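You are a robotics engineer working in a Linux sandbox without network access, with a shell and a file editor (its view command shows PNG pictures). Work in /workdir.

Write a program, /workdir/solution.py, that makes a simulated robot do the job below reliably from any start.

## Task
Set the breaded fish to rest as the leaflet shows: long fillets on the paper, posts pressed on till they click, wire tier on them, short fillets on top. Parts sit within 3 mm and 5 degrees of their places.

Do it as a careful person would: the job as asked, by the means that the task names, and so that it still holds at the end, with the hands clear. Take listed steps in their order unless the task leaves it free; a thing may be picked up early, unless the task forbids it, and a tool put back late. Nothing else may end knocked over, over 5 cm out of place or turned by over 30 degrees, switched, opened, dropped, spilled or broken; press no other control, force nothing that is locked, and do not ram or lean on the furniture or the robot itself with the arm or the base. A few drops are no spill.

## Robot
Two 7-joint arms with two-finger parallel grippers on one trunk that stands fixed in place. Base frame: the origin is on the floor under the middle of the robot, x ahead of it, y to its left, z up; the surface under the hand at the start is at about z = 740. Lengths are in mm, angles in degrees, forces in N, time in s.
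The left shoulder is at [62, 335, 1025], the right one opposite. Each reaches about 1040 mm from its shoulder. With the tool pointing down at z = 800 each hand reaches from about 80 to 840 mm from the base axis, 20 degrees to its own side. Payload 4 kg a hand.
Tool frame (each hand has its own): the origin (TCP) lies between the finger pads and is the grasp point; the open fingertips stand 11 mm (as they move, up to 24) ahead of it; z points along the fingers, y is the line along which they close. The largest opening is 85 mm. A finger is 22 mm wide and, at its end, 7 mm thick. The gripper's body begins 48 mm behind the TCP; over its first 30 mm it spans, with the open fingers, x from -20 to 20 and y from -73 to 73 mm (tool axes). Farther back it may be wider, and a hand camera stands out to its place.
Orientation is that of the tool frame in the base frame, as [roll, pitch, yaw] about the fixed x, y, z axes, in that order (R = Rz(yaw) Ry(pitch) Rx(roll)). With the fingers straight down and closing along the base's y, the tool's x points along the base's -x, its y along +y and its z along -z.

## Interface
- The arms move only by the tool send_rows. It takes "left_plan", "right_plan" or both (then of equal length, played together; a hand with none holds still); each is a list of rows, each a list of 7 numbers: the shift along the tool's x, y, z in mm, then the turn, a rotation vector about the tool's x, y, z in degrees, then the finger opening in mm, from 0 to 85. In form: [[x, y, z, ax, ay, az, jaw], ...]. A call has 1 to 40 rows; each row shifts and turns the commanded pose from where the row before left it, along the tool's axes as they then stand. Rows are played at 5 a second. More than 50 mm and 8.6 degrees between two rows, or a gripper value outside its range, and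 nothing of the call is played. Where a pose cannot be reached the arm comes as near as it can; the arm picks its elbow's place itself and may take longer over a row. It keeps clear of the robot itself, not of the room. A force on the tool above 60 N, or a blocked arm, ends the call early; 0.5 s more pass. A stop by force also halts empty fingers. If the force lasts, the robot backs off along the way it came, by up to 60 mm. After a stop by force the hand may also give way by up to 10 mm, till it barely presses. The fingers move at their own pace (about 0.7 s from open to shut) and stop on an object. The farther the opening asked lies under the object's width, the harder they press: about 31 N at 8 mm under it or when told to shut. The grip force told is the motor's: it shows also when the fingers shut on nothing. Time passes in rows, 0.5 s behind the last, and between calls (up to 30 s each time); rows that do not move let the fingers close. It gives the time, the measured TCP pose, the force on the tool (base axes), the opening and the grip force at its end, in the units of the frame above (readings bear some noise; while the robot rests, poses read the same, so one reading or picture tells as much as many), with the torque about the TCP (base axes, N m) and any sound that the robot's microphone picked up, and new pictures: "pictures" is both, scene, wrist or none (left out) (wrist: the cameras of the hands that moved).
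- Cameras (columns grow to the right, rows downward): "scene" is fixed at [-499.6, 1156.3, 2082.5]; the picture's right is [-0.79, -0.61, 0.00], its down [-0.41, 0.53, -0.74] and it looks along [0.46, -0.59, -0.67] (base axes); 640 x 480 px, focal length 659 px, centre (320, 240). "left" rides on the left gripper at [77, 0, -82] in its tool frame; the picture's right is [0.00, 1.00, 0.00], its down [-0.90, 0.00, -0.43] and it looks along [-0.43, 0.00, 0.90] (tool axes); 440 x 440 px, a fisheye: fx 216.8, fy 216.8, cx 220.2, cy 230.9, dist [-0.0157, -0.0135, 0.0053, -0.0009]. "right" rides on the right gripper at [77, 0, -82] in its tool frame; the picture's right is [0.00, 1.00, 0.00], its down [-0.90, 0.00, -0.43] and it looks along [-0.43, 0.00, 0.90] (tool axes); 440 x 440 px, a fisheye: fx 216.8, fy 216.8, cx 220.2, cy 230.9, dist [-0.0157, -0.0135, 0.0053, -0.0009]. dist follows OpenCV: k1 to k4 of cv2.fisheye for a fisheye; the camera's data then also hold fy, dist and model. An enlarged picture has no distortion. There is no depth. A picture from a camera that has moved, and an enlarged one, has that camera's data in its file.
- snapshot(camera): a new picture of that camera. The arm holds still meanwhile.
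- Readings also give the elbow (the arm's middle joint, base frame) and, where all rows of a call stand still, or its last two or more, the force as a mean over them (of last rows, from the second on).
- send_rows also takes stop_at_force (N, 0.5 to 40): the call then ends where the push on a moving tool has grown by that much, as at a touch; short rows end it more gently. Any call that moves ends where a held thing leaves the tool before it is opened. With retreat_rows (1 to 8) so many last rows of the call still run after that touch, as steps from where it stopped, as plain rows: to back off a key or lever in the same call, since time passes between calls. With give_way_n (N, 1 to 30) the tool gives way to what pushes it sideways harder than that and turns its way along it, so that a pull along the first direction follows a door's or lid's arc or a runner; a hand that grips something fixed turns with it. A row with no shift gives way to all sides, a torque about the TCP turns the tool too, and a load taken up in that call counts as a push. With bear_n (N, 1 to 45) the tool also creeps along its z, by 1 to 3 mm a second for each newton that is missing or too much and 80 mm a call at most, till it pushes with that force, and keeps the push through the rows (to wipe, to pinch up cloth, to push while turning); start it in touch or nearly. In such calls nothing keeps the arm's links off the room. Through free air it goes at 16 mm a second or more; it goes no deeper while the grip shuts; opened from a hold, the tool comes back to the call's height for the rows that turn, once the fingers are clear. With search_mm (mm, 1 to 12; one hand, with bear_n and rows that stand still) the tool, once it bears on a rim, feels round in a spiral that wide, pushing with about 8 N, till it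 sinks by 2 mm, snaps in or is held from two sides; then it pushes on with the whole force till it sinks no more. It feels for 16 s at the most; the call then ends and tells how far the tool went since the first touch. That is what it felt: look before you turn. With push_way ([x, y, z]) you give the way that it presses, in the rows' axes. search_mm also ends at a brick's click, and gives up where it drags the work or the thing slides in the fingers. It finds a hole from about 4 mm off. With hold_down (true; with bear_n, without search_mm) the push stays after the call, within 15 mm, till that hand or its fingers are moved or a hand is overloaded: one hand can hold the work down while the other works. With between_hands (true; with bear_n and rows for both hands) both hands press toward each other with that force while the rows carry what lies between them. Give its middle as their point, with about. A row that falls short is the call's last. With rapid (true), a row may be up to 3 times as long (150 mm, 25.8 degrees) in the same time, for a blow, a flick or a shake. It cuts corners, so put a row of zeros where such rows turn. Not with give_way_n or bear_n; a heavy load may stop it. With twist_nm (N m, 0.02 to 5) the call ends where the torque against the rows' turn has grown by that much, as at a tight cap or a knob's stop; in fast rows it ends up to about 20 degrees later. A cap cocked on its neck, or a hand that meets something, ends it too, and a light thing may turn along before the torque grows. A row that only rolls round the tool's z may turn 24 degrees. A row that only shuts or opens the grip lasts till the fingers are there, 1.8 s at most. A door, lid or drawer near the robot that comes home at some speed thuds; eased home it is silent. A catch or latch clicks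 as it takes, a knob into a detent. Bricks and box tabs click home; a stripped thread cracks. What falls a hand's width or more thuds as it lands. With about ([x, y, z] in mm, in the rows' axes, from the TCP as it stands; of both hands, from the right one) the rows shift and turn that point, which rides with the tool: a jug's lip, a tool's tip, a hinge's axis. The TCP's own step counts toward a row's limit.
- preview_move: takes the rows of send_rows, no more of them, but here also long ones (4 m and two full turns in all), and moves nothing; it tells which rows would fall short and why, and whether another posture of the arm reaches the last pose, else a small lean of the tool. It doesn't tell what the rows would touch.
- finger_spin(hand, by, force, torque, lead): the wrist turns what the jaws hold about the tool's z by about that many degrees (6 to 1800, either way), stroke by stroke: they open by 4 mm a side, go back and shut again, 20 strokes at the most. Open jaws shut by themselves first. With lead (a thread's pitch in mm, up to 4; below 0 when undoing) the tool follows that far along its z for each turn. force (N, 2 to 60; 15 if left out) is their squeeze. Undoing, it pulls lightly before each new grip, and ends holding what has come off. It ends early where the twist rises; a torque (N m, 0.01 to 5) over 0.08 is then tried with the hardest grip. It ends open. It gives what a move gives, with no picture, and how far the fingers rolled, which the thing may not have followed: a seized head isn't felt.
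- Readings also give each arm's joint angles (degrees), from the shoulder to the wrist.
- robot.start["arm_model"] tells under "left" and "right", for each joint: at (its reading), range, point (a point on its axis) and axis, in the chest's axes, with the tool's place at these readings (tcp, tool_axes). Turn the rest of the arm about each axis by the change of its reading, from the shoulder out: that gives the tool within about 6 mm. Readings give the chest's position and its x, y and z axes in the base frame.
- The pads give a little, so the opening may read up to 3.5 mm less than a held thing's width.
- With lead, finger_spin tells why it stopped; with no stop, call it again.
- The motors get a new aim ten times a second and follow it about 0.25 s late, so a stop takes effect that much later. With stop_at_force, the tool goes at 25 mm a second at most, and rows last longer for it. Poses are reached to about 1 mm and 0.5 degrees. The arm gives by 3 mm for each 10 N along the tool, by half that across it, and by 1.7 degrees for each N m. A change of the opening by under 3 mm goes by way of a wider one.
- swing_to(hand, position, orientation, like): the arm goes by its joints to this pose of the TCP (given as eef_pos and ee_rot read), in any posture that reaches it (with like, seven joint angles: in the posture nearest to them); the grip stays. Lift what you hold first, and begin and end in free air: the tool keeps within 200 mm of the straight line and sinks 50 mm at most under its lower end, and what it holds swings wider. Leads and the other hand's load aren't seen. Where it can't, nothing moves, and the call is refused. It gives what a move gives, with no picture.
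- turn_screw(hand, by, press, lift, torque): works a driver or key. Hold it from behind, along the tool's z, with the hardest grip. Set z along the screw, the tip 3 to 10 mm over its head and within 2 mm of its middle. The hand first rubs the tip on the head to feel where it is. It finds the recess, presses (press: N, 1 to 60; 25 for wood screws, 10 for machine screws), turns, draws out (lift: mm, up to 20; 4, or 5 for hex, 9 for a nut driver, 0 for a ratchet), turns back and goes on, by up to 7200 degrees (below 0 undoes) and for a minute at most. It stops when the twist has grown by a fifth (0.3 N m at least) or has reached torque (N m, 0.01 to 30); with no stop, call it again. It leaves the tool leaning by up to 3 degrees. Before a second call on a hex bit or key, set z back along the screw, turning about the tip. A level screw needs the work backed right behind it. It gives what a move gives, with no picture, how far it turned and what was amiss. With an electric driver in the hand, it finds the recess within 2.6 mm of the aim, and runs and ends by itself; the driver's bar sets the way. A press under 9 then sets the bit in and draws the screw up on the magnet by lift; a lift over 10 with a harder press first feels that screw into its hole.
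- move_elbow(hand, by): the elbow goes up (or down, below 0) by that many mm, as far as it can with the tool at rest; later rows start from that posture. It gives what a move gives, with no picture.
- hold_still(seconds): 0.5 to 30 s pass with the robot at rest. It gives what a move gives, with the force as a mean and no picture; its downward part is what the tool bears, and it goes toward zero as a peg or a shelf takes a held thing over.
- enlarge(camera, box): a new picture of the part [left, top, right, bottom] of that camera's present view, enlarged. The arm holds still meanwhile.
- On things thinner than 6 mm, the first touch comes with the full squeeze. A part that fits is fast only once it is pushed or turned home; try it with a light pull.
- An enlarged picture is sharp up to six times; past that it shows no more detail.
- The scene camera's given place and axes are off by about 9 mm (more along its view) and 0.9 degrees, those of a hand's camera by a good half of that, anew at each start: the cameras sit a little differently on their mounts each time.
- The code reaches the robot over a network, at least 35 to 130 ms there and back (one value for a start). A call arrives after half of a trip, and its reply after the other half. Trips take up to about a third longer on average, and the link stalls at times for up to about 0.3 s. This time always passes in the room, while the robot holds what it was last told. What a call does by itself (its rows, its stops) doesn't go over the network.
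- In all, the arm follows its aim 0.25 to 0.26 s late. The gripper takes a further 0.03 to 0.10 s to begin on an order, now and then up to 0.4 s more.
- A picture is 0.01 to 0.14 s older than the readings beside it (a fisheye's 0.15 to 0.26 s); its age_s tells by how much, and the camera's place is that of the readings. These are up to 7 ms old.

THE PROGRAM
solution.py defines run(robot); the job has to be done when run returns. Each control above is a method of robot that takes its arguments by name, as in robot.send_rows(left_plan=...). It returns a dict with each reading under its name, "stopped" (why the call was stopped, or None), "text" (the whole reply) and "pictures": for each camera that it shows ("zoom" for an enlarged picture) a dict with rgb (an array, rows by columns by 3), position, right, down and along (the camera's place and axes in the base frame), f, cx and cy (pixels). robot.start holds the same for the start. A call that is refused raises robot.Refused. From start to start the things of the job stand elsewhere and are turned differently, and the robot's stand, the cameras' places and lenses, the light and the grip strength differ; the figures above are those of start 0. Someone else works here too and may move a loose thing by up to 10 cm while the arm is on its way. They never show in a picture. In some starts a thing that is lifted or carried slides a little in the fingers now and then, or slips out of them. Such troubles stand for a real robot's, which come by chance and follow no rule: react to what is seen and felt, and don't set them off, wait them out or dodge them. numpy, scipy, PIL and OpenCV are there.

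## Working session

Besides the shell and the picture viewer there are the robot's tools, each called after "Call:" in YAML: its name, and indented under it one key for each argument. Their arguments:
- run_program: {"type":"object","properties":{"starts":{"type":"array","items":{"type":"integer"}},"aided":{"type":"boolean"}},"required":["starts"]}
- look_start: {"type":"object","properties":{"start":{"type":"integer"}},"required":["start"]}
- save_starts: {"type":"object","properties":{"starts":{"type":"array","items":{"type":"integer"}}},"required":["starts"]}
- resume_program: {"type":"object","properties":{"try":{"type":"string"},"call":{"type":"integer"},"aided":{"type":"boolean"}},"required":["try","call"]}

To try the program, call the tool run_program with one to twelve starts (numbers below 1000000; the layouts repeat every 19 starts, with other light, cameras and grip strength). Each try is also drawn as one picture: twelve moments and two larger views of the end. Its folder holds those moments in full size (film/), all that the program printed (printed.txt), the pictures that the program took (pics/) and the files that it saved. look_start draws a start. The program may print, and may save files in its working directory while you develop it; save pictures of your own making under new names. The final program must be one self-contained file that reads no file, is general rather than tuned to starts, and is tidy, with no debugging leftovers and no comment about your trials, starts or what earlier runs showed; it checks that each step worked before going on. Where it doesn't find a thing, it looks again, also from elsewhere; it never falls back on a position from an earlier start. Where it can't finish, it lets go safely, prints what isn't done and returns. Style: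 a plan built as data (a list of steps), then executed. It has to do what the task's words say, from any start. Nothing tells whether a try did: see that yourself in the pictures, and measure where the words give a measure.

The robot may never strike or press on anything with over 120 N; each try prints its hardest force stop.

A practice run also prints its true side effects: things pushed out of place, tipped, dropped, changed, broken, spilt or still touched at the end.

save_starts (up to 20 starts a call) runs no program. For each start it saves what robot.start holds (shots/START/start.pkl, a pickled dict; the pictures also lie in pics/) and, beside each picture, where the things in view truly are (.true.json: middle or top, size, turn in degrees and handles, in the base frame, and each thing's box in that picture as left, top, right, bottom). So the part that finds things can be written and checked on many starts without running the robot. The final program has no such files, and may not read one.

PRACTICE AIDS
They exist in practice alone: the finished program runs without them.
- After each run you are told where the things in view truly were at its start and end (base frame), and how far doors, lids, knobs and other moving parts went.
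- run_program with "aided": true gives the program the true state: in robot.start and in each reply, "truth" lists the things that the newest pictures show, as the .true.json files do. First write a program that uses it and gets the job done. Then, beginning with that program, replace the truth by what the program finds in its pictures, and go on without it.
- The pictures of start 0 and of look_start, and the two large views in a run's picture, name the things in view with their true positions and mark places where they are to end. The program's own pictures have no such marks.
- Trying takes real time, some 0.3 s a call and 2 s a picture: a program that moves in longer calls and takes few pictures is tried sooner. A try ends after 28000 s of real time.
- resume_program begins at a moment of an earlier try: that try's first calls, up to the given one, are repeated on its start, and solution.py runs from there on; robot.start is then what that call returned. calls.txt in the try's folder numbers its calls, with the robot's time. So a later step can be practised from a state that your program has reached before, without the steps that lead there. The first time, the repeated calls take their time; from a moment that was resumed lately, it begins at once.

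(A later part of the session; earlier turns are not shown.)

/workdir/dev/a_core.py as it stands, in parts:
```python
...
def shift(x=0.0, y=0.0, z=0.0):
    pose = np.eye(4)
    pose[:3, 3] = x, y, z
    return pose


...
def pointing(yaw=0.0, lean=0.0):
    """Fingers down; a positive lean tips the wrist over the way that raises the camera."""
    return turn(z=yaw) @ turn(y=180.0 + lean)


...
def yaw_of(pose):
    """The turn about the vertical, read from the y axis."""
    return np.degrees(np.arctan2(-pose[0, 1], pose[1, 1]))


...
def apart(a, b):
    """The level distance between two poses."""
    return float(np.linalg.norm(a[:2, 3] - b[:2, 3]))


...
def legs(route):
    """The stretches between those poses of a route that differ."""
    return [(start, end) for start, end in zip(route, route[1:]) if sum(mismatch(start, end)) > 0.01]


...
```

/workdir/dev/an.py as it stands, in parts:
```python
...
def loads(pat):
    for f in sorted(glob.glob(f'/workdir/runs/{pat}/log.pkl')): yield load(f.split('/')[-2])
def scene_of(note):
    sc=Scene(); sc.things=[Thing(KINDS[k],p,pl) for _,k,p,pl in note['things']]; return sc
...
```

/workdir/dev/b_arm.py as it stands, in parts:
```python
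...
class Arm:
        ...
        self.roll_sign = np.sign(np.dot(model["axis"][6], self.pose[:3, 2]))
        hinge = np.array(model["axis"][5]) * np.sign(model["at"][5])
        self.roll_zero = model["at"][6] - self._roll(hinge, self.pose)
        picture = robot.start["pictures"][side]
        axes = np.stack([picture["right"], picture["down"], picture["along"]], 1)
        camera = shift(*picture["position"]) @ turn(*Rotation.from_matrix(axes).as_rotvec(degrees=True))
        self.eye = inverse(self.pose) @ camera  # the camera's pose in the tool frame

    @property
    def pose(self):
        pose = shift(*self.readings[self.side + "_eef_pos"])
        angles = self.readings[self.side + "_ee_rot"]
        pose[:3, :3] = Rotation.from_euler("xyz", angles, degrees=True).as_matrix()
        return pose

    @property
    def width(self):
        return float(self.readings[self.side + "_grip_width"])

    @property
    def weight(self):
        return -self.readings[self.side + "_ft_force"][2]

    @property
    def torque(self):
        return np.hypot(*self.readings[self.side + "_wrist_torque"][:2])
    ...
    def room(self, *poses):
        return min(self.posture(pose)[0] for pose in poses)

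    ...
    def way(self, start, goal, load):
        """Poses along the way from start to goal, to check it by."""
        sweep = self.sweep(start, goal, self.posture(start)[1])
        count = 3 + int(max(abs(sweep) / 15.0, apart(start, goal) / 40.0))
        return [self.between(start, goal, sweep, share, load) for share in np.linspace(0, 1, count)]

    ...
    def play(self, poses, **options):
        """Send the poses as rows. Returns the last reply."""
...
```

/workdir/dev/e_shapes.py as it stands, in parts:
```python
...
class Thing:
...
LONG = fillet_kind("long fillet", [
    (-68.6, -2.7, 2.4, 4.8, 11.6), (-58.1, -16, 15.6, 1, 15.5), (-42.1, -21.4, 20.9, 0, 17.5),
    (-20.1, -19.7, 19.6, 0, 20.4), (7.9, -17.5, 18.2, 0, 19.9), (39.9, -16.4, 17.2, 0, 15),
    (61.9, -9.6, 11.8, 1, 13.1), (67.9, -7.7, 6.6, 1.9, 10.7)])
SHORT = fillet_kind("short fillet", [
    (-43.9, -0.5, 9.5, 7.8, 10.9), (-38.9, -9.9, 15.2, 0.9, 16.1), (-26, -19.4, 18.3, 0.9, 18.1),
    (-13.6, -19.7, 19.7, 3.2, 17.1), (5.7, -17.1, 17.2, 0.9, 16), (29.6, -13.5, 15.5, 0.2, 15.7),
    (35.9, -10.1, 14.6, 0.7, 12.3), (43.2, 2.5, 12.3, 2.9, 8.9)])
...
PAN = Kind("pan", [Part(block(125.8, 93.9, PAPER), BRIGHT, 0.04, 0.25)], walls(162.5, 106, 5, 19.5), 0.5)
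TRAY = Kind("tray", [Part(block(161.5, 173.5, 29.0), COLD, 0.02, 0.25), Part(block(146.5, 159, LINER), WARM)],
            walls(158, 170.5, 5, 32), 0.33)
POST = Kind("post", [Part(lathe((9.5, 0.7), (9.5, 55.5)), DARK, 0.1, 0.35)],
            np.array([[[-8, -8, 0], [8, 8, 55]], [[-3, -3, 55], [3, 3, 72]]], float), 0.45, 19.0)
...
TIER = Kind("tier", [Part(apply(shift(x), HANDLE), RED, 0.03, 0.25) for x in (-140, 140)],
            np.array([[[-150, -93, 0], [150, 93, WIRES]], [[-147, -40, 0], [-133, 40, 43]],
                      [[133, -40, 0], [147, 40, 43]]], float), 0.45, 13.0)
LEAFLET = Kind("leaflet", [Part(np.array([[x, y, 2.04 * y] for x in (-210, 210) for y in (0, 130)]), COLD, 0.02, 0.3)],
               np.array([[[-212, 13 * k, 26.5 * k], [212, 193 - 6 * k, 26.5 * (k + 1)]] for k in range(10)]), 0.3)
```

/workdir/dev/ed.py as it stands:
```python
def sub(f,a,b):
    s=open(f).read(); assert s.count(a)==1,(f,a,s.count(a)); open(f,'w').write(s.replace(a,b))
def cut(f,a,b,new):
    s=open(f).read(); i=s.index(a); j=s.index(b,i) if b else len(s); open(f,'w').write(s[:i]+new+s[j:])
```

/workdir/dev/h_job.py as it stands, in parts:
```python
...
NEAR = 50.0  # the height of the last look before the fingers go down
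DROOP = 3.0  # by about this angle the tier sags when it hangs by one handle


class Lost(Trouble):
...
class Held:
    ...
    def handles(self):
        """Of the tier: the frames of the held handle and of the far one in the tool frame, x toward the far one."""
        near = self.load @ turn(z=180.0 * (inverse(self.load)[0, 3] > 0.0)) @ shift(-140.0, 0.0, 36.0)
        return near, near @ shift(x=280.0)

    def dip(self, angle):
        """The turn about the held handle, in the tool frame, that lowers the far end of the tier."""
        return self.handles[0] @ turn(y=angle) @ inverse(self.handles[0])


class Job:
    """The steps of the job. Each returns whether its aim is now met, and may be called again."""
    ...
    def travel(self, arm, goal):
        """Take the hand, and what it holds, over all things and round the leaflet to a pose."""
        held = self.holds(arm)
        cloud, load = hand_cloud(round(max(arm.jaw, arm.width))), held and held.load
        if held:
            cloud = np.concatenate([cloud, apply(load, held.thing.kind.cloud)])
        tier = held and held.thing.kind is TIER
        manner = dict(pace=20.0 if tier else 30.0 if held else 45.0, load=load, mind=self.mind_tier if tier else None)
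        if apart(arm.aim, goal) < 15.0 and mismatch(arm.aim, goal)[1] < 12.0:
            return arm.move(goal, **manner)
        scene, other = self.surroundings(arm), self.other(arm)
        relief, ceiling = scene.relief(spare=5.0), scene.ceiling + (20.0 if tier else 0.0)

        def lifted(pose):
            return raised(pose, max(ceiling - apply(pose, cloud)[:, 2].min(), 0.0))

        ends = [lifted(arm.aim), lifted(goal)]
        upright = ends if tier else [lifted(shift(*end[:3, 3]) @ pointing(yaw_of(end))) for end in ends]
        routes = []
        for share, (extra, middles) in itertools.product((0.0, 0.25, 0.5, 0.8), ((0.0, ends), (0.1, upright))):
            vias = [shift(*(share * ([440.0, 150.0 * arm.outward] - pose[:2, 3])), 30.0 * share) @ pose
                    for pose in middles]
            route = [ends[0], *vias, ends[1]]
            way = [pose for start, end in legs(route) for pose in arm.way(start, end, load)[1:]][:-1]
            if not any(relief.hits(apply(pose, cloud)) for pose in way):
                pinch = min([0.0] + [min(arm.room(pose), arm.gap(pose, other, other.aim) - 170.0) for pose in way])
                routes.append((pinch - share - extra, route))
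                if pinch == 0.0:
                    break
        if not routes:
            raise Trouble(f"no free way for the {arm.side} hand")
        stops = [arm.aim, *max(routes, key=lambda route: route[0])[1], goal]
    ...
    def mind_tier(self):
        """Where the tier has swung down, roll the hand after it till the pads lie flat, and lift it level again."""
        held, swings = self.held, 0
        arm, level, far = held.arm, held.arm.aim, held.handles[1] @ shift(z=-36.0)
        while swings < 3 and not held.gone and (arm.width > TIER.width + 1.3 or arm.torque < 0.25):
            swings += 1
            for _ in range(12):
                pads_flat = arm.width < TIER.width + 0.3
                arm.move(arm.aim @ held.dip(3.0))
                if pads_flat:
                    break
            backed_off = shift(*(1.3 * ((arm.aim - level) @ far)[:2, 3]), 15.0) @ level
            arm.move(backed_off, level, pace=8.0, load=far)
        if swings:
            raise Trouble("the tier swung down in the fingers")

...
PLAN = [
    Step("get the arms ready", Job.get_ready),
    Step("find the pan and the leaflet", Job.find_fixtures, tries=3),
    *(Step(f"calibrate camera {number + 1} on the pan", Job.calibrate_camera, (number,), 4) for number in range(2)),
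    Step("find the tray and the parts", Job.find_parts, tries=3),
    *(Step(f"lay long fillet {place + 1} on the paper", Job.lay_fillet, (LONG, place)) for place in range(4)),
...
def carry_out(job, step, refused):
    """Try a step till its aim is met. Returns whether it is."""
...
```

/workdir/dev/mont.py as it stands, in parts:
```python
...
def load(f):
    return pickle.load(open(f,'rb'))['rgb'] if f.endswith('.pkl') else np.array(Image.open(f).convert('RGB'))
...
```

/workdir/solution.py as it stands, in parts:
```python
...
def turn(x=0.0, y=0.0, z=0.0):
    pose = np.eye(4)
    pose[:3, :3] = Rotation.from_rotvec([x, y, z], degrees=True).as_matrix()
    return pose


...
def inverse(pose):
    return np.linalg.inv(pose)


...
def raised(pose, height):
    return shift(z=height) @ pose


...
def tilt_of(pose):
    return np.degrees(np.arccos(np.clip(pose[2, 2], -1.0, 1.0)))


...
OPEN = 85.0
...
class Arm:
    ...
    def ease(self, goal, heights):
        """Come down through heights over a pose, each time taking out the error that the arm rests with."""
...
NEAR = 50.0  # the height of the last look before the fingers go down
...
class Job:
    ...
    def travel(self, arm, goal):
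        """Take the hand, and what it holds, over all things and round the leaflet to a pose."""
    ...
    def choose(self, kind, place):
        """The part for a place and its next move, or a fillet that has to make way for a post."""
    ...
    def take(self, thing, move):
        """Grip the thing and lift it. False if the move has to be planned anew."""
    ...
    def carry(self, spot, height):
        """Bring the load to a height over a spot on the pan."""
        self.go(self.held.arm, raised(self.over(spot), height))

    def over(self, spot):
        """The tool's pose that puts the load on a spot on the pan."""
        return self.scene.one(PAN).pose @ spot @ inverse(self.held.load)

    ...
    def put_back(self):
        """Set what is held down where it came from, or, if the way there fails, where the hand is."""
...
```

```bash
cd /workdir/dev; export OMP_NUM_THREADS=1 OPENBLAS_NUM_THREADS=1; grep -l "shaken" ../runs/*/printed.txt | xargs cat | cut -c1-200; cat > t_sw11.py <<'E'
import glob,pickle,sys,numpy as np
for name in sys.argv[1:]:
    L=pickle.load(open(f'/workdir/runs/{name}/log.pkl','rb'))
    seg=None; print('=====',name)
    for i,(nm,a,r,tag) in enumerate(L):
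        if tag not in('seat_tier',): continue
        hs=[s for s in('left','right') if s+'_finger_force' in r and r[s+'_finger_force']>10 and 10<r[s+'_grip_width']<22]
        if hs:
            s=hs[0]
            if seg is None: seg=[]
            seg.append((r['time'],r[s+'_grip_width'],r[s+'_eef_pos'][2],r[s+'_ee_rot'][2],i))
        elif seg and 'left_finger_force' in r and 'right_finger_force' in r:
            A=np.array(seg); seg=None
            keep=[0]+[k for k in range(1,len(A)) if A[k,1]!=A[k-1,1]]+[len(A)-1]
            print('call',int(A[0,4]),'z0',A[0,2],' '.join(f"{A[k,0]-A[0,0]:.0f}s:{A[k,1]}(z{A[k,2]:.0f},y{A[k,3]:.0f})" for k in keep))
E
timeout 550 python3 -u t_sw11.py 037_start328 037_start309 020_start91 022_start234 016_start106
```

```text
0 11 jaw 0 [-139.5    0.3   48.8] w 12.7 F 43.4 [(12.7, 1, 816.0, 0.39), (12.7, 1, 816.0, 0.35), ('shaken', 12.7, 1, 817.0)]
0 11 jaw 7 [-139.5   -0.2   46.3] w 13.0 F 25.5 [(13.0, 1, 817.0, 0.36), (13.0, 1, 817.0, 0.36)]
0 11 jaw 8.5 [-138.6   -0.2   47.6] w 12.9 F 21.0 [(13.3, 2, 814.0, 0.35), (13.3, 2, 814.0, 0.38)]
0 5 jaw 0 [-139.4   -0.2   41.6] w 12.6 F 43.8 [(12.6, 1, 818.0, 0.41), (12.6, 1, 818.0, 0.37), ('shaken', 12.6, 1, 816.0)]
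0 5 jaw 7 [-139.4   -1.    41.5] w 12.6 F 26.8 [(12.6, 1, 816.0, 0.34), (12.6, 1, 816.0, 0.34)]
0 5 jaw 8.5 [-140.    -0.3   41.7] w 12.7 F 21.1 [(12.7, 2, 814.0, 0.41), (12.7, 2, 814.0, 0.4)]
0 5 jaw 10 [-140.4    0.2   41.3] w 12.6 F 8.8 [(14.5, 9, 797.0, 0.35), (14.5, 9, 797.0, 0.36)]
0 0 jaw 0 [-139.9   -0.2   35.3] w 12.5 F 43.6 [(12.5, 1, 818.0, 0.37), (12.5, 1, 818.0, 0.41), ('shaken', 12.5, 1, 817.0)]
0 0 jaw 7 [-1.399e+02  1.000e-01  3.610e+01] w 12.1 F 25.0 [(12.8, 2, 814.0, 0.41), (12.8, 2, 814.0, 0.42)]
0 0 jaw 8.5 [-139.2   -1.1   36. ] w 12.6 F 16.7 [(13.8, 5, 808.0, 0.32), (13.8, 5, 808.0, 0.37)]
0 0 jaw 10 [-140.     0.3   35.8] w 12.7 F 8.6 [(14.0, 10, 795.0, 0.34), (14.0, 10, 795.0, 0.3)]
0 -4 jaw 0 [-140.6    0.8   32. ] w 12.4 F 43.8 [(12.4, 1, 817.0, 0.36), (12.4, 1, 817.0, 0.38), ('shaken', 12.4, 1, 817.0)]
0 -4 jaw 7 [-140.2   -0.4   31.9] w 12.7 F 25.0 [(12.7, 1, 816.0, 0.37), (12.7, 1, 816.0, 0.39)]
0 -4 jaw 8.5 [-140.4    0.4   31.2] w 12.4 F 17.9 [(13.4, 4, 809.0, 0.38), (13.4, 4, 809.0, 0.34)]
0 -4 jaw 10 [-139.8   -0.2   32.7] w 12.5 F 9.2 [(14.2, 10, 794.0, 0.25), (14.2, 10, 794.0, 0.22)]
43 -4 jaw 0 [-140.2   42.6   33.1] w 4.0 F 40.7 [(4.0, 1, 818.0, 0.37), (4.0, 1, 818.0, 0.39), ('shaken', 4.0, 1, 818.0)]
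43 -4 jaw 0.6 [-140.6   44.    32.3] w 4.1 F 40.1 [(4.1, 0, 819.0, 0.37), (4.1, 0, 819.0, 0.41)]
43 -4 jaw 1.5 [-139.2   43.2   32.2] w 4.1 F 40.6 [(4.1, 1, 818.0, 0.38), (4.1, 1, 818.0, 0.38)]
-43 -4 jaw 0 [-139.4  -42.8   31.2] w 4.0 F 40.2 [(4.0, 1, 818.0, 0.41), (4.0, 1, 818.0, 0.38), ('shaken', 4.0, 1, 818.0)]
0 11 jaw 0 [ 1.398e+02 -1.000e-01  4.660e+01] w 12.7 F 20.0 [(13.1, 2, 814.0, 0.36), (13.1, 2, 814.0, 0.35), ('shaken', 15.2, 10, 796.0)]
0 11 jaw 7 [141.   -0.5  48.2] w 12.9 F 12.0 [(14.8, 9, 796.0, 0.36), (14.8, 9, 796.0, 0.35)]
0 11 jaw 8.5 [139.6  -0.5  48.4] w 13.0 F 10.1 [(14.7, 10, 794.0, 0.18), (14.7, 10, 794.0, 0.15)]
0 5 jaw 0 [140.6  -0.4  41.4] w 12.6 F 19.7 [(12.6, 2, 814.0, 0.37), (12.6, 2, 813.0, 0.34), ('shaken', 14.3, 9, 796.0)]
0 5 jaw 7 [140.8   0.4  41.1] w 12.8 F 11.2 [(14.8, 10, 794.0, 0.16), (14.8, 10, 794.0, 0.15)]
0 5 jaw 8.5 [1.397e+02 1.000e-01 4.160e+01] w 12.7 F 10.3 [(15.0, 10, 795.0, 0.1), (15.0, 10, 794.0, 0.12)]
0 5 jaw 10 [140.2   0.   41.6] w 12.8 F 6.7 [(15.1, 10, 795.0, 0.11), (15.1, 10, 795.0, 0.1)]
0 0 jaw 0 [139.6  -0.6  37.1] w 12.8 F 19.7 [(12.8, 2, 814.0, 0.38), (12.8, 2, 814.0, 0.36), ('shaken', 14.4, 9, 795.0)]
0 0 jaw 7 [141.    0.2  36.3] w 12.9 F 10.7 [(15.1, 10, 794.0, 0.22), (15.1, 10, 794.0, 0.2)]
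0 0 jaw 8.5 [140.   -0.3  36. ] w 12.7 F 9.2 [(14.6, 10, 794.0, 0.08), (14.6, 10, 794.0, 0.06)]
0 0 jaw 10 [140.1   0.6  35.1] w 12.8 F 6.6 [(14.7, 10, 794.0, 0.17), (14.7, 10, 794.0, 0.15)]
0 -4 jaw 0 [140.4  -0.9  33.2] w 12.3 F 19.3 [(12.8, 2, 814.0, 0.39), (12.8, 2, 814.0, 0.36), ('shaken', 14.2, 9, 796.0)]
0 -4 jaw 7 [139.6  -0.6  31.2] w 12.5 F 10.5 [(14.6, 10, 795.0, 0.21), (14.6, 10, 795.0, 0.22)]
0 -4 jaw 8.5 [140.    0.2  32.6] w 12.7 F 9.9 [(14.5, 10, 794.0, 0.16), (14.5, 10, 794.0, 0.19)]
0 -4 jaw 10 [139.7   0.3  32.9] w 12.7 F 6.8 [(14.6, 10, 794.0, 0.15), (14.6, 10, 794.0, 0.16)]
43 -4 jaw 0 [139.6  43.4  31.9] w 3.8 F 16.8 [(3.8, 1, 817.0, 0.39), (3.8, 1, 817.0, 0.36), ('shaken', 3.9, 13, 794.0)]
43 -4 jaw 0.6 [140.5  43.7  31.9] w 4.0 F 16.7 [(4.8, 13, 795.0, 0.35), (4.8, 13, 795.0, 0.34)]
43 -4 jaw 1.5 [139.8  42.3  32.7] w 4.0 F 16.4 [(5.2, 12, 795.0, 0.39), (5.2, 12, 795.0, 0.39)]
-43 -4 jaw 0 [141.  -43.4  30.6] w 4.1 F 17.1 [(4.1, 3, 816.0, 0.41), (4.1, 3, 816.0, 0.37), ('shaken', 4.1, 2, 815.0)]
===== 037_start328
call 355 z0 782.3 0s:12.7(z782,y-91) 8s:13.2(z908,y-91) 14s:13.6(z904,y-58) 25s:14.3(z900,y-8) 27s:17.4(z899,y-1) 30s:16.4(z898,y-1) 31s:16.2(z898,y-1) 32s:15.5(z898,y-1) 33s:14.7(z898,y-1) 35s:14.4(z898,y-1) 36s:13.5(z897,y-1) 37s:12.9(z897,y-1) 48s:13.6(z899,y-10) 56s:14.3(z899,y-46) 60s:17.3(z899,y-60) 61s:16.5(z899,y-60) 62s:16.4(z899,y-60) 63s:15.6(z900,y-60) 64s:15.5(z900,y-60) 66s:14.4(z900,y-60) 67s:14.0(z900,y-60) 68s:13.1(z900,y-60) 69s:12.8(z900,y-60) 75s:13.8(z897,y-60) 80s:13.9(z897,y-85) 90s:13.5(z794,y-91) 90s:13.5(z794,y-91)
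call 482 z0 783.1 0s:12.6(z783,y-90) 9s:13.2(z913,y-90) 14s:13.8(z908,y-57) 28s:16.7(z900,y-1) 29s:16.6(z900,y-1) 30s:15.9(z900,y-1) 32s:14.7(z899,y-1) 34s:14.5(z900,y-0) 35s:13.6(z900,y-1) 36s:13.0(z901,y-1) 44s:13.4(z900,y-1) 47s:13.5(z901,y-10) 55s:13.9(z901,y-45) 56s:15.8(z899,y-53) 57s:15.1(z900,y-53) 59s:14.8(z900,y-53) 60s:14.1(z900,y-53) 61s:13.3(z900,y-53) 62s:13.0(z900,y-53) 64s:13.3(z901,y-53) 69s:16.8(z901,y-53) 70s:16.4(z901,y-53) 71s:16.1(z901,y-53) 72s:15.2(z901,y-53) 74s:15.0(z900,y-53) 75s:13.8(z899,y-53) 76s:13.1(z899,y-53) 77s:12.8(z899,y-53) 83s:13.6(z899,y-53) 88s:13.9(z899,y-81) 96s:13.4(z808,y-90) 98s:12.8(z809,y-90) 99s:13.5(z808,y-90) 106s:13.8(z794,y-90) 106s:13.8(z794,y-90)
call 572 z0 782.4 0s:12.3(z782,y-90) 2s:13.1(z808,y-90) 7s:13.3(z888,y-90) 13s:14.1(z908,y-64) 25s:14.5(z899,y-15) 26s:16.5(z900,y-15) 28s:15.8(z900,y-15) 29s:15.5(z900,y-15) 30s:14.9(z900,y-15) 31s:14.3(z900,y-15) 32s:13.6(z900,y-14) 34s:12.9(z900,y-15) 41s:13.2(z901,y-15) 46s:13.6(z899,y-32) 53s:14.4(z899,y-69) 54s:16.8(z900,y-69) 55s:16.3(z900,y-69) 56s:16.1(z900,y-70) 58s:15.6(z899,y-70) 59s:14.7(z900,y-70) 60s:14.1(z899,y-70) 61s:13.4(z900,y-69) 62s:13.2(z900,y-69) 64s:13.0(z900,y-69) 71s:13.7(z900,y-70) 74s:13.8(z899,y-88) 83s:13.0(z793,y-90) 83s:13.0(z793,y-90)
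call 649 z0 781.3 0s:12.5(z781,y-90) 2s:13.0(z805,y-90) 9s:13.2(z910,y-90) 14s:13.6(z907,y-57) 26s:15.7(z902,y-8) 28s:16.8(z902,y-8) 29s:16.4(z901,y-8) 30s:15.7(z900,y-8) 31s:14.9(z901,y-8) 34s:13.9(z901,y-8) 35s:13.2(z900,y-8) 36s:12.9(z900,y-8) 42s:13.1(z897,y-8) 45s:13.4(z897,y-17) 54s:14.1(z897,y-59) 56s:17.0(z897,y-67) 57s:16.6(z897,y-67) 58s:16.4(z897,y-67) 59s:15.9(z897,y-67) 60s:15.0(z898,y-67) 62s:14.9(z898,y-66) 63s:13.9(z898,y-66) 64s:13.4(z898,y-67) 65s:12.9(z898,y-67) 66s:13.2(z898,y-67) 73s:13.5(z897,y-67) 77s:14.2(z896,y-88) 84s:13.7(z804,y-90) 85s:13.5(z805,y-90) 86s:12.8(z806,y-90) 88s:13.2(z807,y-90) 94s:13.4(z793,y-90) 94s:13.4(z793,y-90)
call 779 z0 782.2 0s:12.5(z782,y-90) 2s:13.0(z806,y-90) 9s:13.4(z910,y-90) 13s:14.1(z908,y-64) 26s:17.0(z899,y-8) 27s:16.7(z900,y-7) 28s:16.5(z900,y-8) 29s:15.6(z900,y-8) 30s:14.9(z900,y-8) 32s:14.6(z900,y-8) 33s:14.1(z900,y-7) 34s:13.4(z900,y-8) 35s:12.9(z899,y-7) 43s:13.2(z900,y-8) 46s:13.6(z901,y-16) 56s:14.0(z900,y-60) 57s:14.7(z900,y-66) 58s:17.0(z900,y-67) 59s:16.5(z900,y-67) 61s:15.5(z899,y-67) 62s:15.3(z900,y-66) 63s:14.7(z900,y-66) 64s:13.7(z900,y-67) 67s:12.9(z899,y-66) 68s:13.0(z899,y-67) 75s:13.7(z899,y-67) 78s:14.1(z898,y-87) 87s:13.6(z793,y-89) 87s:13.6(z793,y-89)
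call 906 z0 782.8 0s:12.5(z783,y-89) 9s:13.2(z913,y-89) 14s:13.5(z906,y-56) 27s:16.8(z900,y-1) 28s:16.5(z900,y-1) 29s:16.3(z900,y-1) 31s:15.7(z900,y-1) 32s:14.6(z899,y-1) 34s:13.8(z899,y-1) 35s:12.9(z899,y-1) 43s:13.1(z901,y-1) 48s:13.7(z901,y-17) 55s:14.2(z900,y-52) 57s:15.2(z900,y-59) 58s:16.9(z902,y-59) 59s:16.6(z901,y-59) 60s:16.1(z901,y-59) 62s:15.3(z901,y-59) 63s:14.8(z900,y-59) 64s:14.0(z900,y-59) 65s:13.2(z900,y-59) 66s:12.9(z900,y-59) 72s:13.7(z899,y-59) 76s:14.0(z898,y-80) 84s:13.1(z807,y-89) 86s:12.9(z808,y-89) 89s:13.2(z808,y-89) 91s:13.7(z807,y-89) 92s:13.7(z794,y-89)
===== 037_start309
call 327 z0 785.1 0s:12.6(z785,y-91) 10s:13.3(z914,y-86) 17s:13.9(z907,y-44) 50s:13.9(z840,y5)
===== 020_start91
call 287 z0 793.6 0s:12.7(z794,y63) 2s:13.2(z819,y63) 24s:15.5(z917,y40) 27s:14.8(z918,y40) 28s:13.9(z918,y40) 29s:13.8(z918,y40) 31s:13.0(z917,y40) 32s:13.2(z918,y40) 87s:14.4(z851,y3) 87s:14.4(z851,y3)
===== 022_start234
call 297 z0 784.4 0s:12.9(z784,y-20) 35s:17.2(z899,y-2) 38s:16.6(z900,y-2) 40s:15.9(z900,y-2) 41s:15.6(z900,y-2) 43s:14.5(z899,y-2) 45s:14.1(z900,y-2) 46s:13.7(z900,y-2) 47s:13.0(z901,y-1) 55s:13.5(z900,y-2) 95s:13.9(z904,y-7) 110s:14.5(z904,y-19) 111s:15.0(z904,y-19) 115s:15.5(z904,y-20) 117s:14.7(z904,y-19) 118s:13.9(z903,y-19) 120s:13.6(z903,y-19) 121s:12.8(z903,y-19) 129s:13.4(z912,y-19) 148s:13.9(z904,y-19) 158s:12.3(z786,y-20) 158s:12.3(z786,y-20)
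call 448 z0 782.8 0s:12.1(z783,y-19) 2s:12.7(z808,y-19) 59s:12.8(z873,y0) 66s:13.1(z838,y1) 66s:13.1(z838,y1)
===== 016_start106
call 325 z0 794.6 0s:12.7(z795,y-87) 2s:13.3(z820,y-87) 7s:13.7(z912,y-21) 27s:13.7(z850,y0)
```

```bash
cd /workdir/dev; export OMP_NUM_THREADS=1 OPENBLAS_NUM_THREADS=1; grep -n "def legs" -A8 a_core.py; grep -n "def ceiling" -B2 -A8 f_scene.py; cat ed.py; cat inject2.py; python3 - <<'E'
import re
p='/workdir/dev/h_job.py'; s=open(p).read()
old=s[s.index("        ends = [lifted(arm.aim), lifted(goal)]\n"):s.index("            way = [pose for start, end in legs(route)")]
new='''        level = [lifted(arm.aim), lifted(goal)]
        if tier:
            dipped = [[lifted(pose @ held.dip(angle)) for pose in (arm.aim, goal)] for angle in held.slants]
            styles = [(1.0 * rank, ends, ends) for rank, ends in enumerate(dipped)]
        else:
            upright = [lifted(shift(*end[:3, 3]) @ pointing(yaw_of(end))) for end in level]
            styles = [(0.0, level, level), (0.1, level, upright)]
        routes = []
        for cost, share, ends, middles in sorted(((extra + share, share, ends, middles) for extra, ends, middles in styles for share in (0.0, 0.25, 0.5, 0.8)), key=lambda o: o[0]):
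            extra = cost - share
            vias = [shift(*(share * ([440.0, 150.0 * arm.outward] - pose[:2, 3])), 30.0 * share) @ pose
                    for pose in middles]
            route = [ends[0], *vias, ends[1]]
'''
s=s.replace(old,new)
s=s.replace('''    def dip(self, angle):''','''    @property
    def slants(self):
        return SLANTS

    @property
    def lever(self):
        """How far its middle is to the side of the fingers."""
        return apart(self.arm.pose @ self.load, self.arm.pose)

    def dip(self, angle):''')
s=s.replace("arm.torque < 0.25)","arm.torque < 0.0017 * held.lever)")
s=s.replace("pace=20.0 if tier","pace=PACE if tier")
open('/tmp/h_probe.py','w').write(s)
E
grep -n "def apart" -A4 a_core.py
cat > mkprobe.py <<'E'
import pickle,sys,base64
run,call,tail=sys.argv[1],int(sys.argv[2]),sys.argv[3]
hj=sys.argv[4] if len(sys.argv)>4 else 'h_job.py'
N=pickle.load(open(f'/workdir/runs/{run}/notes.pkl','rb'))
n=[n for n in N if n['calls'][1]==call and n['things']][-1]
things=[(k,p.tolist(),pl) for _,k,p,pl in n['things']]
src=''.join(open(f).read() for f in ['a_core.py','b_arm.py','c_view.py','d_fit.py','e_shapes.py','f_scene.py','g_plan.py',hj])
src+=f'''

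def restore(robot):
    job=Job(robot); K={{k.name:k for k in (LONG,SHORT,PAN,TRAY,POST,TIER,LEAFLET)}}
    job.scene.things=[Thing(K[k],np.array(p),pl) for k,p,pl in {things!r}]
    for a in job.arms: a.eye=np.array({ {s:m.tolist() for s,m in n['mounts'].items()}!r}[a.side])
    return job
'''+open(tail).read()
open('/workdir/solution.py','w').write(src)
E
cat probe_base.py | head -30
```

```text
93:def legs(route):
94-    """The stretches between those poses of a route that differ."""
95-    return [(start, end) for start, end in zip(route, route[1:]) if sum(mismatch(start, end)) > 0.01]
96-
97-
98-def towards(pose, a, b, share):
99-    """The pose shifted and turned by a share of what leads from pose a to pose b."""
100-    moved = turn(*(share * rotvec(b @ inverse(a)))) @ pose
101-    moved[:3, 3] = pose[:3, 3] + share * (b - a)[:3, 3]
88-
89-    @property
90:    def ceiling(self):
91-        """The height above which a hand or its load passes over everything but the leaflet."""
92-        return max([TABLE + 80.0] + [t.cloud[:, 2].max() for t in self.things if t.kind is not LEAFLET]) + 22.0
93-
94-    def spot(self, kind, number):
95-        """The pose of a place in the frame of the pan."""
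96-        if kind is POST:
97-            return shift(*STUDS[number], SEAT)
98-        if kind is TIER:
def sub(f,a,b):
    s=open(f).read(); assert s.count(a)==1,(f,a,s.count(a)); open(f,'w').write(s.replace(a,b))
def cut(f,a,b,new):
    s=open(f).read(); i=s.index(a); j=s.index(b,i) if b else len(s); open(f,'w').write(s[:i]+new+s[j:])

# ======== development only: lets the tier swing on purpose
_mind=Job.mind_tier
def _swing(self):
    arm=self.held.arm
    if not hasattr(self,'rng'):
        self.rng=np.random.default_rng(int(abs(arm.robot.start['left_eef_pos'][0]*977+arm.robot.start['right_eef_pos'][1]*131+arm.robot.start['pictures']['left']['f']*1e4)))
        self.nrow=0; a=int(self.rng.integers(3,19)); self.when=[a]+([a+int(self.rng.integers(4,25))] if self.rng.random()<.4 else [])
    self.nrow+=1
    if self.nrow in self.when:
        print('SWING at',(arm.pose@self.held.load)[:3,3].round(),'call',len(arm.robot.log))
        arm.jaw=10.0; arm.play([arm.aim]*4); arm.jaw=0.0; arm.play([arm.aim]*3); print('  width',arm.width)
    return _mind(self)
Job.mind_tier=_swing
83:def apart(a, b):
84-    """The level distance between two poses."""
85-    return float(np.linalg.norm(a[:2, 3] - b[:2, 3]))
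86-
87-
import numpy as np, cv2, pickle
from scipy.spatial.transform import Rotation as Rot
A=np.array
def rot(axis,deg): return Rot.from_euler(axis,deg,degrees=True).as_matrix()
def down(yaw,tilt=0): return rot('z',yaw)@rot('y',-tilt)@np.diag([-1.,1,-1])
class P:
    def __init__(s,robot):
        s.r=robot; s.last=dict(robot.start); s.jaw={'left':85,'right':85}; s.n=0; s.aim={h:s.pose(h) for h in s.jaw}
    def upd(s,r):
        s.last.update({k:v for k,v in r.items()}); return r
    def pose(s,h):
        return A(s.last[h+'_eef_pos'],float),Rot.from_euler('xyz',s.last[h+'_ee_rot'],degrees=True).as_matrix()
    def rows(s,h,p1,R1,step=45,ang=8,start=None):
        p,R=start or s.pose(h)
        rv=Rot.from_matrix(R.T@R1).as_rotvec(degrees=True)
        n=int(max(1,np.ceil(np.linalg.norm(p1-p)/step),np.ceil(np.linalg.norm(rv)/ang)))
        out=[];d=(A(p1)-p)/n; dR=Rot.from_rotvec(rv/n,degrees=True).as_matrix()
        for i in range(n):
            out.append([*map(float,R.T@d),*map(float,rv/n),s.jaw[h]]); R=R@dR
        return out
    def send(s,h,rows,**k):
        for i in range(0,len(rows),40):
            r=s.upd(s.r.send_rows(**{h+'_plan':rows[i:i+40]},**k))
            if r['stopped']: print('STOP',r['stopped'][:90]); break
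        return r
    def go(s,h,p1,R1=None,step=45,ang=8,say=True,**k):
        if R1 is None: R1=s.aim[h][1]
        p1=A(p1,float)
        r=s.send(h,s.rows(h,p1,R1,step,ang,s.aim[h]),**k); s.aim[h]=s.pose(h) if r['stopped'] else (p1,R1)
        p,R=s.pose(h)
```

```bash
cd /workdir/dev; cat > tail_dip.py <<'E'
def run(robot):
    global SLANTS,PACE
    job=restore(robot)
    m0=Job.mind_tier; trace=[]
    def m1(self):
        a=self.held.arm; trace.append(f"{a.width}/{a.torque:.2f}/{0.0017*self.held.lever:.2f}"); return m0(self)
    Job.mind_tier=m1
    for SLANTS,PACE in (((25.0,0.0),20.0),((0.0,),10.0),((15.0,0.0),20.0),((35.0,0.0),20.0)):
        for _ in range(4):
            move,tier=job.choose(TIER,0); arm=move.arm
            if job.take(tier,move): break
        trace.clear(); t0=arm.readings['time']; w0=arm.width
        try:
            job.carry(move.spot,NEAR); res='ok'
            t=[t for t in arm.call('snapshot',camera=arm.side)['truth'] if 'tier' in t['name']]; res+=f" tilt {t[0]['tilt']}"
            trace.append('|')
            job.travel(arm, raised(job.over(move.spot), 36.0)); arm.ease(job.over(move.spot), (36.0, 33.0, 30.0))
            t=[t for t in arm.call('snapshot',camera=arm.side)['truth'] if 'tier' in t['name']]; res+=f" then tilt {t[0]['tilt']} w {arm.width}"
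        except Trouble as e: res=str(e)
        print(SLANTS,PACE,'w0',w0,'t',round(arm.readings['time']-t0),res,' '.join(trace)); trace.clear()
        job.put_back(); print('   back',' '.join(t.split('/')[0] for t in trace))
E
python3 mkprobe.py 037_start328 347 tail_dip.py /tmp/h_probe.py; python3 -c "import ast;ast.parse(open('/workdir/solution.py').read())"
```

```text
(no output)
```

Call:
resume_program:
  try: "037_start328"
  call: 347
  aided: true

```text
start 328: the program crashed; ended at 644 s after 0 calls; force stops 0; side effects: none; picture: runs/038_start328/film.png
truly, at the start (base frame, mm): lined resting pan middle [428.0, 110.0, 750.0], turned -86.0 degrees; upper wire tier middle [444.0, 482.0, 769.0], turned -1.0 degrees; long breaded fillet middle [526.0, -148.0, 762.0], turned -87.0 degrees; long breaded fillet middle [518.0, -216.0, 762.0], turned 88.0 degrees; long breaded fillet middle [526.0, -284.0, 762.0], turned -92.0 degrees; long breaded fillet middle [518.0, -352.0, 762.0], turned 93.0 degrees; short breaded fillet middle [379.0, -148.0, 762.0], turned -87.0 degrees; short breaded fillet middle [356.0, -375.0, 762.0], turned -72.0 degrees; short breaded fillet middle [379.0, -284.0, 762.0], turned -92.0 degrees; short breaded fillet middle [508.0, -445.0, 750.0], turned -144.0 degrees; rack post middle [275.0, 103.0, 776.0], turned 50.0 degrees; rack post middle [655.0, 426.0, 776.0], turned -26.0 degrees; rack post middle [647.0, 358.0, 776.0], turned 93.0 degrees; rack post middle [502.0, 358.0, 784.0], turned -49.0 degrees; black dredging tray middle [460.0, -250.0, 756.0], turned -90.0 degrees; resting stand leaflet middle [806.0, -7.0, 873.0], turned -77.0 degrees
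truly, at the end (base frame, mm): lined resting pan middle [428.0, 110.0, 750.0], turned -86.0 degrees; upper wire tier middle [444.0, 482.0, 769.0], turned -1.0 degrees; long breaded fillet middle [426.0, 140.0, 757.0], turned -86.0 degrees; long breaded fillet middle [436.0, 19.0, 757.0], turned -85.0 degrees; long breaded fillet middle [431.0, 81.0, 757.0], turned -85.0 degrees; long breaded fillet middle [422.0, 200.0, 757.0], turned -86.0 degrees; short breaded fillet middle [379.0, -148.0, 762.0], turned -87.0 degrees; short breaded fillet middle [356.0, -375.0, 762.0], turned -72.0 degrees; short breaded fillet middle [379.0, -284.0, 762.0], turned -92.0 degrees; short breaded fillet middle [508.0, -445.0, 750.0], turned -144.0 degrees; rack post middle [335.0, 243.0, 783.0], turned 55.0 degrees; rack post middle [356.0, -36.0, 783.0], turned -81.0 degrees; rack post middle [522.0, -23.0, 783.0], turned 53.0 degrees; rack post middle [500.0, 256.0, 783.0], turned -60.0 degrees; white drying board middle [443.0, 447.0, 750.0], turned -91.0 degrees; black dredging tray middle [460.0, -250.0, 756.0], turned -90.0 degrees
Traceback (most recent call last):
  File "solution.py", line 1905, in run
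    job=restore(robot)
  File "solution.py", line 1899, in restore
    job=Job(robot); K={k.name:k for k in (LONG,SHORT,PAN,TRAY,POST,TIER,LEAFLET)}
  File "solution.py", line 1320, in __init__
    self.arms = [Arm(robot, side, readings) for side in ("right", "left")]
                 ~~~^^^^^^^^^^^^^^^^^^^^^^^
  File "solution.py", line 174, in __init__
    picture = robot.start["pictures"][side]
              ~~~~~~~~~~~~~~~~~~~~~~~^^^^^^
KeyError: 'right'
```

```bash
cd /workdir/dev; python3 - <<'E'
from ed import *
sub('mkprobe.py',"src=''.join","""st=dict(pickle.load(open(f'/workdir/runs/{run}/log.pkl','rb'))[0][2]); st.pop('truth',None)
st['pictures']={c:{k:v for k,v in p.items() if k!='rgb'} for c,p in st['pictures'].items()}
blob=base64.b64encode(pickle.dumps(st))
src=''.join""")
sub('mkprobe.py',"    job=Job(robot);","""    import pickle,base64
    now=robot.start; robot.start=pickle.loads(base64.b64decode({blob!r}))
    job=Job(robot); job.arms[0].call('hold_still',seconds=0.5)
    for a in job.arms: a.aim=a.pose; a.jaw=min(a.width,OPEN)
   """)
E
python3 mkprobe.py 037_start328 347 tail_dip.py /tmp/h_probe.py; python3 -c "import ast;ast.parse(open('/workdir/solution.py').read())"
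```

```text
(no output)
```

Call:
resume_program:
  try: "037_start328"
  call: 347
  aided: true

```text
start 328: the program ran to its end; ended at 1112 s after 322 calls; force stops 0; side effects: none; picture: runs/039_start328/film.png
truly, at the start (base frame, mm): lined resting pan middle [428.0, 110.0, 750.0], turned -86.0 degrees; upper wire tier middle [444.0, 482.0, 769.0], turned -1.0 degrees; long breaded fillet middle [526.0, -148.0, 762.0], turned -87.0 degrees; long breaded fillet middle [518.0, -216.0, 762.0], turned 88.0 degrees; long breaded fillet middle [526.0, -284.0, 762.0], turned -92.0 degrees; long breaded fillet middle [518.0, -352.0, 762.0], turned 93.0 degrees; short breaded fillet middle [379.0, -148.0, 762.0], turned -87.0 degrees; short breaded fillet middle [356.0, -375.0, 762.0], turned -72.0 degrees; short breaded fillet middle [379.0, -284.0, 762.0], turned -92.0 degrees; short breaded fillet middle [508.0, -445.0, 750.0], turned -144.0 degrees; rack post middle [275.0, 103.0, 776.0], turned 50.0 degrees; rack post middle [655.0, 426.0, 776.0], turned -26.0 degrees; rack post middle [647.0, 358.0, 776.0], turned 93.0 degrees; rack post middle [502.0, 358.0, 784.0], turned -49.0 degrees; black dredging tray middle [460.0, -250.0, 756.0], turned -90.0 degrees; resting stand leaflet middle [806.0, -7.0, 873.0], turned -77.0 degrees
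truly, at the end (base frame, mm): lined resting pan middle [428.0, 110.0, 750.0], turned -86.0 degrees; upper wire tier middle [442.0, 477.0, 769.0], turned 1.0 degrees; long breaded fillet middle [426.0, 140.0, 757.0], turned -86.0 degrees; long breaded fillet middle [436.0, 19.0, 757.0], turned -85.0 degrees; long breaded fillet middle [431.0, 81.0, 757.0], turned -85.0 degrees; long breaded fillet middle [422.0, 200.0, 757.0], turned -86.0 degrees; short breaded fillet middle [379.0, -148.0, 762.0], turned -87.0 degrees; short breaded fillet middle [356.0, -375.0, 762.0], turned -72.0 degrees; short breaded fillet middle [379.0, -284.0, 762.0], turned -92.0 degrees; short breaded fillet middle [508.0, -445.0, 750.0], turned -144.0 degrees; rack post middle [335.0, 243.0, 783.0], turned 55.0 degrees; rack post middle [356.0, -36.0, 783.0], turned -81.0 degrees; rack post middle [522.0, -23.0, 783.0], turned 53.0 degrees; rack post middle [500.0, 256.0, 783.0], turned -60.0 degrees; white drying board middle [443.0, 447.0, 750.0], turned -91.0 degrees; black dredging tray middle [460.0, -250.0, 756.0], turned -90.0 degrees
.33/0.21 13.0/0.33/0.20 13.0/0.31/0.19 13.0/0.33/0.18 13.0/0.32/0.18 13.0/0.32/0.18 13.0/0.28/0.18 13.0/0.31/0.18 13.0/0.31/0.19 13.0/0.27/0.19 13.0/0.33/0.19 13.0/0.30/0.19 13.0/0.27/0.19 13.0/0.29/0.19 13.0/0.23/0.19 13.0/0.27/0.19 13.0/0.32/0.19 13.0/0.29/0.19 13.0/0.31/0.20 13.0/0.33/0.21 13.0/0.37/0.23 13.5/0.38/0.24 13.5/0.38/0.24 13.5/0.38/0.24 | 13.5/0.33/0.24 13.5/0.39/0.24
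   back 13.5 13.5 13.5 13.5 13.5 13.5 13.5 13.5 13.8 13.3 13.9 13.9 13.9 13.9 13.9 13.9 13.9 13.9 13.9 13.9 13.9 13.9 13.9 13.9 13.9 13.9 13.9
(0.0,) 10.0 w0 12.8 t 51 the tier swung down in the fingers 12.8/0.37/0.23 12.8/0.36/0.23 12.8/0.37/0.23 12.8/0.39/0.23 13.3/0.37/0.23 13.3/0.35/0.23 13.3/0.34/0.23 13.3/0.35/0.23 13.3/0.37/0.23 13.3/0.37/0.23 13.3/0.40/0.24 13.3/0.40/0.23 13.3/0.35/0.24 13.3/0.38/0.24 13.3/0.31/0.24 13.3/0.38/0.24 13.7/0.36/0.24 13.7/0.40/0.24 13.7/0.37/0.24 13.7/0.42/0.24 13.7/0.39/0.24 13.7/0.35/0.24 13.7/0.37/0.24 13.7/0.35/0.24 13.7/0.35/0.24 13.7/0.33/0.24 13.7/0.36/0.24 13.7/0.37/0.24 13.7/0.36/0.24 13.7/0.38/0.24 16.6/0.25/0.24
   back 12.8 12.8 12.8 13.5 13.5 13.5 13.5 13.5 13.5 13.5 14.1 14.1 14.1 14.1 16.7 13.5 13.5 13.5 13.5 13.8 13.8 13.8 13.8 13.8 13.8 13.8 13.8 13.8 13.8 13.8 13.2 13.2
(15.0, 0.0) 20.0 w0 12.8 t 43 ok tilt 1 then tilt 1 w 13.3 12.8/0.36/0.23 12.8/0.38/0.23 12.8/0.38/0.22 12.8/0.31/0.22 12.8/0.35/0.21 12.8/0.37/0.21 13.3/0.33/0.21 13.3/0.32/0.21 13.3/0.34/0.21 13.3/0.34/0.21 13.3/0.35/0.21 13.3/0.37/0.21 13.3/0.35/0.21 13.3/0.36/0.21 13.3/0.34/0.21 13.3/0.36/0.21 13.3/0.35/0.21 13.3/0.31/0.21 13.3/0.35/0.21 13.3/0.34/0.22 13.3/0.36/0.23 13.3/0.35/0.23 13.3/0.34/0.24 13.3/0.35/0.24 | 13.3/0.36/0.24 13.3/0.37/0.24
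   back 13.3 13.3 13.7 13.7 13.7 13.7 13.7 13.7 13.7 13.7 13.7 13.7 13.7 13.7 13.7 13.7 13.7 13.7 13.7 13.7 13.7 13.7 13.7 13.7 13.7
(35.0, 0.0) 20.0 w0 12.9 t 53 ok tilt 0 then tilt 1 w 13.3 12.9/0.34/0.23 12.9/0.37/0.22 12.9/0.32/0.21 12.9/0.32/0.20 12.9/0.30/0.19 12.9/0.29/0.18 12.9/0.29/0.16 12.9/0.28/0.15 12.9/0.23/0.15 12.9/0.26/0.15 12.9/0.27/0.15 12.9/0.23/0.15 12.9/0.26/0.15 12.9/0.24/0.16 12.9/0.26/0.16 12.9/0.24/0.16 12.9/0.28/0.16 12.9/0.28/0.16 12.9/0.28/0.16 12.9/0.27/0.16 12.9/0.23/0.16 12.9/0.26/0.16 12.9/0.25/0.17 12.9/0.29/0.18 12.9/0.32/0.20 12.9/0.31/0.22 12.9/0.35/0.23 13.3/0.33/0.24 13.3/0.35/0.24 13.3/0.35/0.24 | 13.3/0.36/0.24 13.3/0.35/0.24
   back 13.3 13.3 13.3 13.3 13.3 13.3 13.3 13.3 13.3 13.3 13.3 13.3 13.3 13.3 13.3 13.3 13.3 13.3 13.3 13.3 13.3 13.3 13.3 13.3 13.3 13.3 13.6 13.6 13.6
```

```bash
cd /workdir/dev; export OMP_NUM_THREADS=1 OPENBLAS_NUM_THREADS=1; python3 - <<'E'
from ed import *
cut('h_job.py',"        ends = [lifted(arm.aim), lifted(goal)]\n","            vias = [shift(",'''        ends = [lifted(arm.aim), lifted(goal)]
        styles = {0.0: (ends, ends)}  # by their cost: the ends of the way, and its middle before it is drawn in
        if not tier:
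            styles[0.1] = ends, [lifted(shift(*end[:3, 3]) @ pointing(yaw_of(end))) for end in ends]
        elif arm.squeeze < FIRM:
            styles[-1.0] = 2 * [[lifted(held.slanted(end)) for end in ends]]
        routes = []
        for share, extra in sorted(itertools.product((0.0, 0.25, 0.5, 0.8), styles), key=sum):
            ends, middles = styles[extra]
''')
sub('h_job.py','''DROOP = 3.0  # by about this angle the tier sags when it hangs by one handle
''','''DROOP = 3.0  # by about this angle the tier sags when it hangs by one handle
FIRM, SLANT = 23.5, 20.0  # fingers that press less firmly carry the tier aslant, which shortens its lever
''')
sub('h_job.py','''    def dip(self, angle):
        """The turn about the held handle, in the tool frame, that lowers the far end of the tier."""
        return self.handles[0] @ turn(y=angle) @ inverse(self.handles[0])
''','''    @property
    def swung(self):
        """Of the tier: whether its handle has prised the fingers apart, or its far end has come to rest."""
        lever = apart(self.arm.pose @ self.load, self.arm.pose) / 1000.0
        return not self.gone and (self.arm.width > TIER.width + 1.3 or self.arm.torque < 1.7 * lever)

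    def dip(self, angle):
        """The turn about the held handle, in the tool frame, that lowers the far end of the tier."""
        return self.handles[0] @ turn(y=angle) @ inverse(self.handles[0])

    def slanted(self, pose):
        """The tool's pose, turned about the held handle till the tier slopes down from it."""
        return pose @ self.dip(SLANT + np.degrees(np.arcsin((pose @ self.handles[0])[2, 0])))
''')
cut('h_job.py','''        """Where the tier has swung down, roll''','''            swings += 1''','''        """Where the tier has swung down, roll the hand after it till the pads lie flat, and lift it again."""
        held, swings = self.held, 0
        arm, before, far = held.arm, held.arm.aim, held.handles[1] @ shift(z=-36.0)
        while swings < 3 and held.swung:
''')
sub('h_job.py','''            backed_off = shift(*(1.3 * ((arm.aim - level) @ far)[:2, 3]), 15.0) @ level
            arm.move(backed_off, level, pace=8.0, load=far)''','''            backed_off = shift(*(1.3 * ((arm.aim - before) @ far)[:2, 3]), 15.0) @ before
            arm.move(backed_off, before, pace=8.0, load=far)''')
sub('b_arm.py','''    @property
    def weight(self):''','''    @property
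    def squeeze(self):
        return self.readings[self.side + "_finger_force"]

    @property
    def weight(self):''')
E
cat > t_slant.py <<'E'
from an import *
seen={}
class Fake:
    Refused=KeyError
for f in sorted(glob.glob('/workdir/runs/*/notes.pkl'),reverse=True):
    name=f.split('/')[-2]; lay=int(name.split('start')[1])%19
    if int(name[:3])<14 or seen.get(lay,0)>=2: continue
    N=pickle.load(open(f,'rb')); n=[n for n in N if n['name']=='choose' and n['args'][0]=='tier']
    if not n: continue
    seen[lay]=seen.get(lay,0)+1
    r=Fake(); r.start=pickle.load(open(f.replace('notes','log'),'rb'))[0][2]
    job=Job(r); job.scene=scene_of(n[0])
    for a in job.arms: a.aim=a.park
    move,tier=job.choose(TIER,0); arm=move.arm
    job.scene.things.remove(tier); job.held=Held(arm,tier,inverse(move.grip)); job.held.load=job.held.dip(DROOP)@job.held.load
    arm.aim=raised(tier.pose@move.grip,25); arm.jaw=0; arm.readings[arm.side+'_grip_width']=13
    out=[]
    def mv(*goals,**k):
        st=[arm.aim,*goals]; way=[p for a,b in legs(st) for p in arm.way(a,b,job.held.load)]
        out.append(f"n{len(goals)} slant {max(tilt_of(p@job.held.load) for p in way):.0f} room {arm.room(*way):.0f} zmax {max(p[2,3] for p in way):.0f}")
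    arm.move=mv
    for F in (20,30):
        arm.readings[arm.side+'_finger_force']=F; job.carry(move.spot,NEAR)
    print(lay,name,arm.side,out)
E
timeout 550 python3 -u t_slant.py | sort -n
cat > tail_dip2.py <<'E'
def run(robot):
    job=restore(robot)
    m0=Job.mind_tier; st=dict(n=0,when=0)
    def m1(self):
        arm=self.held.arm; st['n']+=1
        if st['n']==st['when']:
            print('SWING at',(arm.pose@self.held.load)[:3,3].round(),'slant',round(tilt_of(arm.pose@self.held.load)))
            arm.jaw=10.0; arm.play([arm.aim]*4); arm.jaw=0.0; arm.play([arm.aim]*3); print('  width',arm.width,arm.torque)
        return m0(self)
    Job.mind_tier=m1
    t0=Job.take; whens=iter([11,19,0,0,0,0])
    def t1(self,thing,move):
        r=t0(self,thing,move)
        if r and thing.kind is TIER: st.update(n=0,when=next(whens))
        return r
    Job.take=t1
    print(carry_out(job,[s for s in PLAN if 'wire tier' in s.aim][0],robot.Refused))
E
python3 mkprobe.py 037_start328 347 tail_dip2.py; python3 -c "import ast;ast.parse(open('/workdir/solution.py').read())"
```

```text
1 026_start248 left ['n3 slant 20 room 14 zmax 995', 'n3 slant 3 room 25 zmax 913']
2 033_start306 left ['n3 slant 20 room 32 zmax 996', 'n3 slant 3 room 33 zmax 913']
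3 024_start250 left ['n3 slant 20 room 6 zmax 995', 'n3 slant 3 room 6 zmax 914']
5 037_start309 left ['n3 slant 20 room 24 zmax 995', 'n3 slant 3 room 24 zmax 914']
5 037_start328 left ['n3 slant 20 room 24 zmax 995', 'n3 slant 3 room 24 zmax 913']
6 026_start272 left ['n3 slant 20 room 28 zmax 995', 'n3 slant 3 room 16 zmax 914']
7 026_start273 left ['n3 slant 20 room 24 zmax 995', 'n3 slant 3 room 39 zmax 913']
10 033_start295 left ['n3 slant 20 room 3 zmax 996', 'n3 slant 3 room 33 zmax 914']
10 034_start295 left ['n3 slant 20 room 3 zmax 995', 'n3 slant 3 room 33 zmax 914']
13 033_start298 left ['n3 slant 20 room 32 zmax 995', 'n3 slant 3 room 21 zmax 913']
15 034_start262 left ['n3 slant 20 room 22 zmax 995', 'n3 slant 3 room 29 zmax 913']
15 034_start300 left ['n3 slant 20 room 22 zmax 995', 'n3 slant 3 room 29 zmax 913']
16 033_start263 left ['n3 slant 20 room 32 zmax 995', 'n3 slant 3 room 20 zmax 915']
16 034_start263 left ['n3 slant 20 room 31 zmax 995', 'n3 slant 3 room 19 zmax 912']
Traceback (most recent call last):
  File "/workdir/dev/t_slant.py", line 11, in <module>
    r=Fake(); r.start=pickle.load(open(f.replace('notes','log'),'rb'))[0][2]
                                  ~~~~^^^^^^^^^^^^^^^^^^^^^^^^^^^^^^^
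FileNotFoundError: [Errno 2] No such file or directory: '/workdir/runs/024_start249/log.pkl'
```

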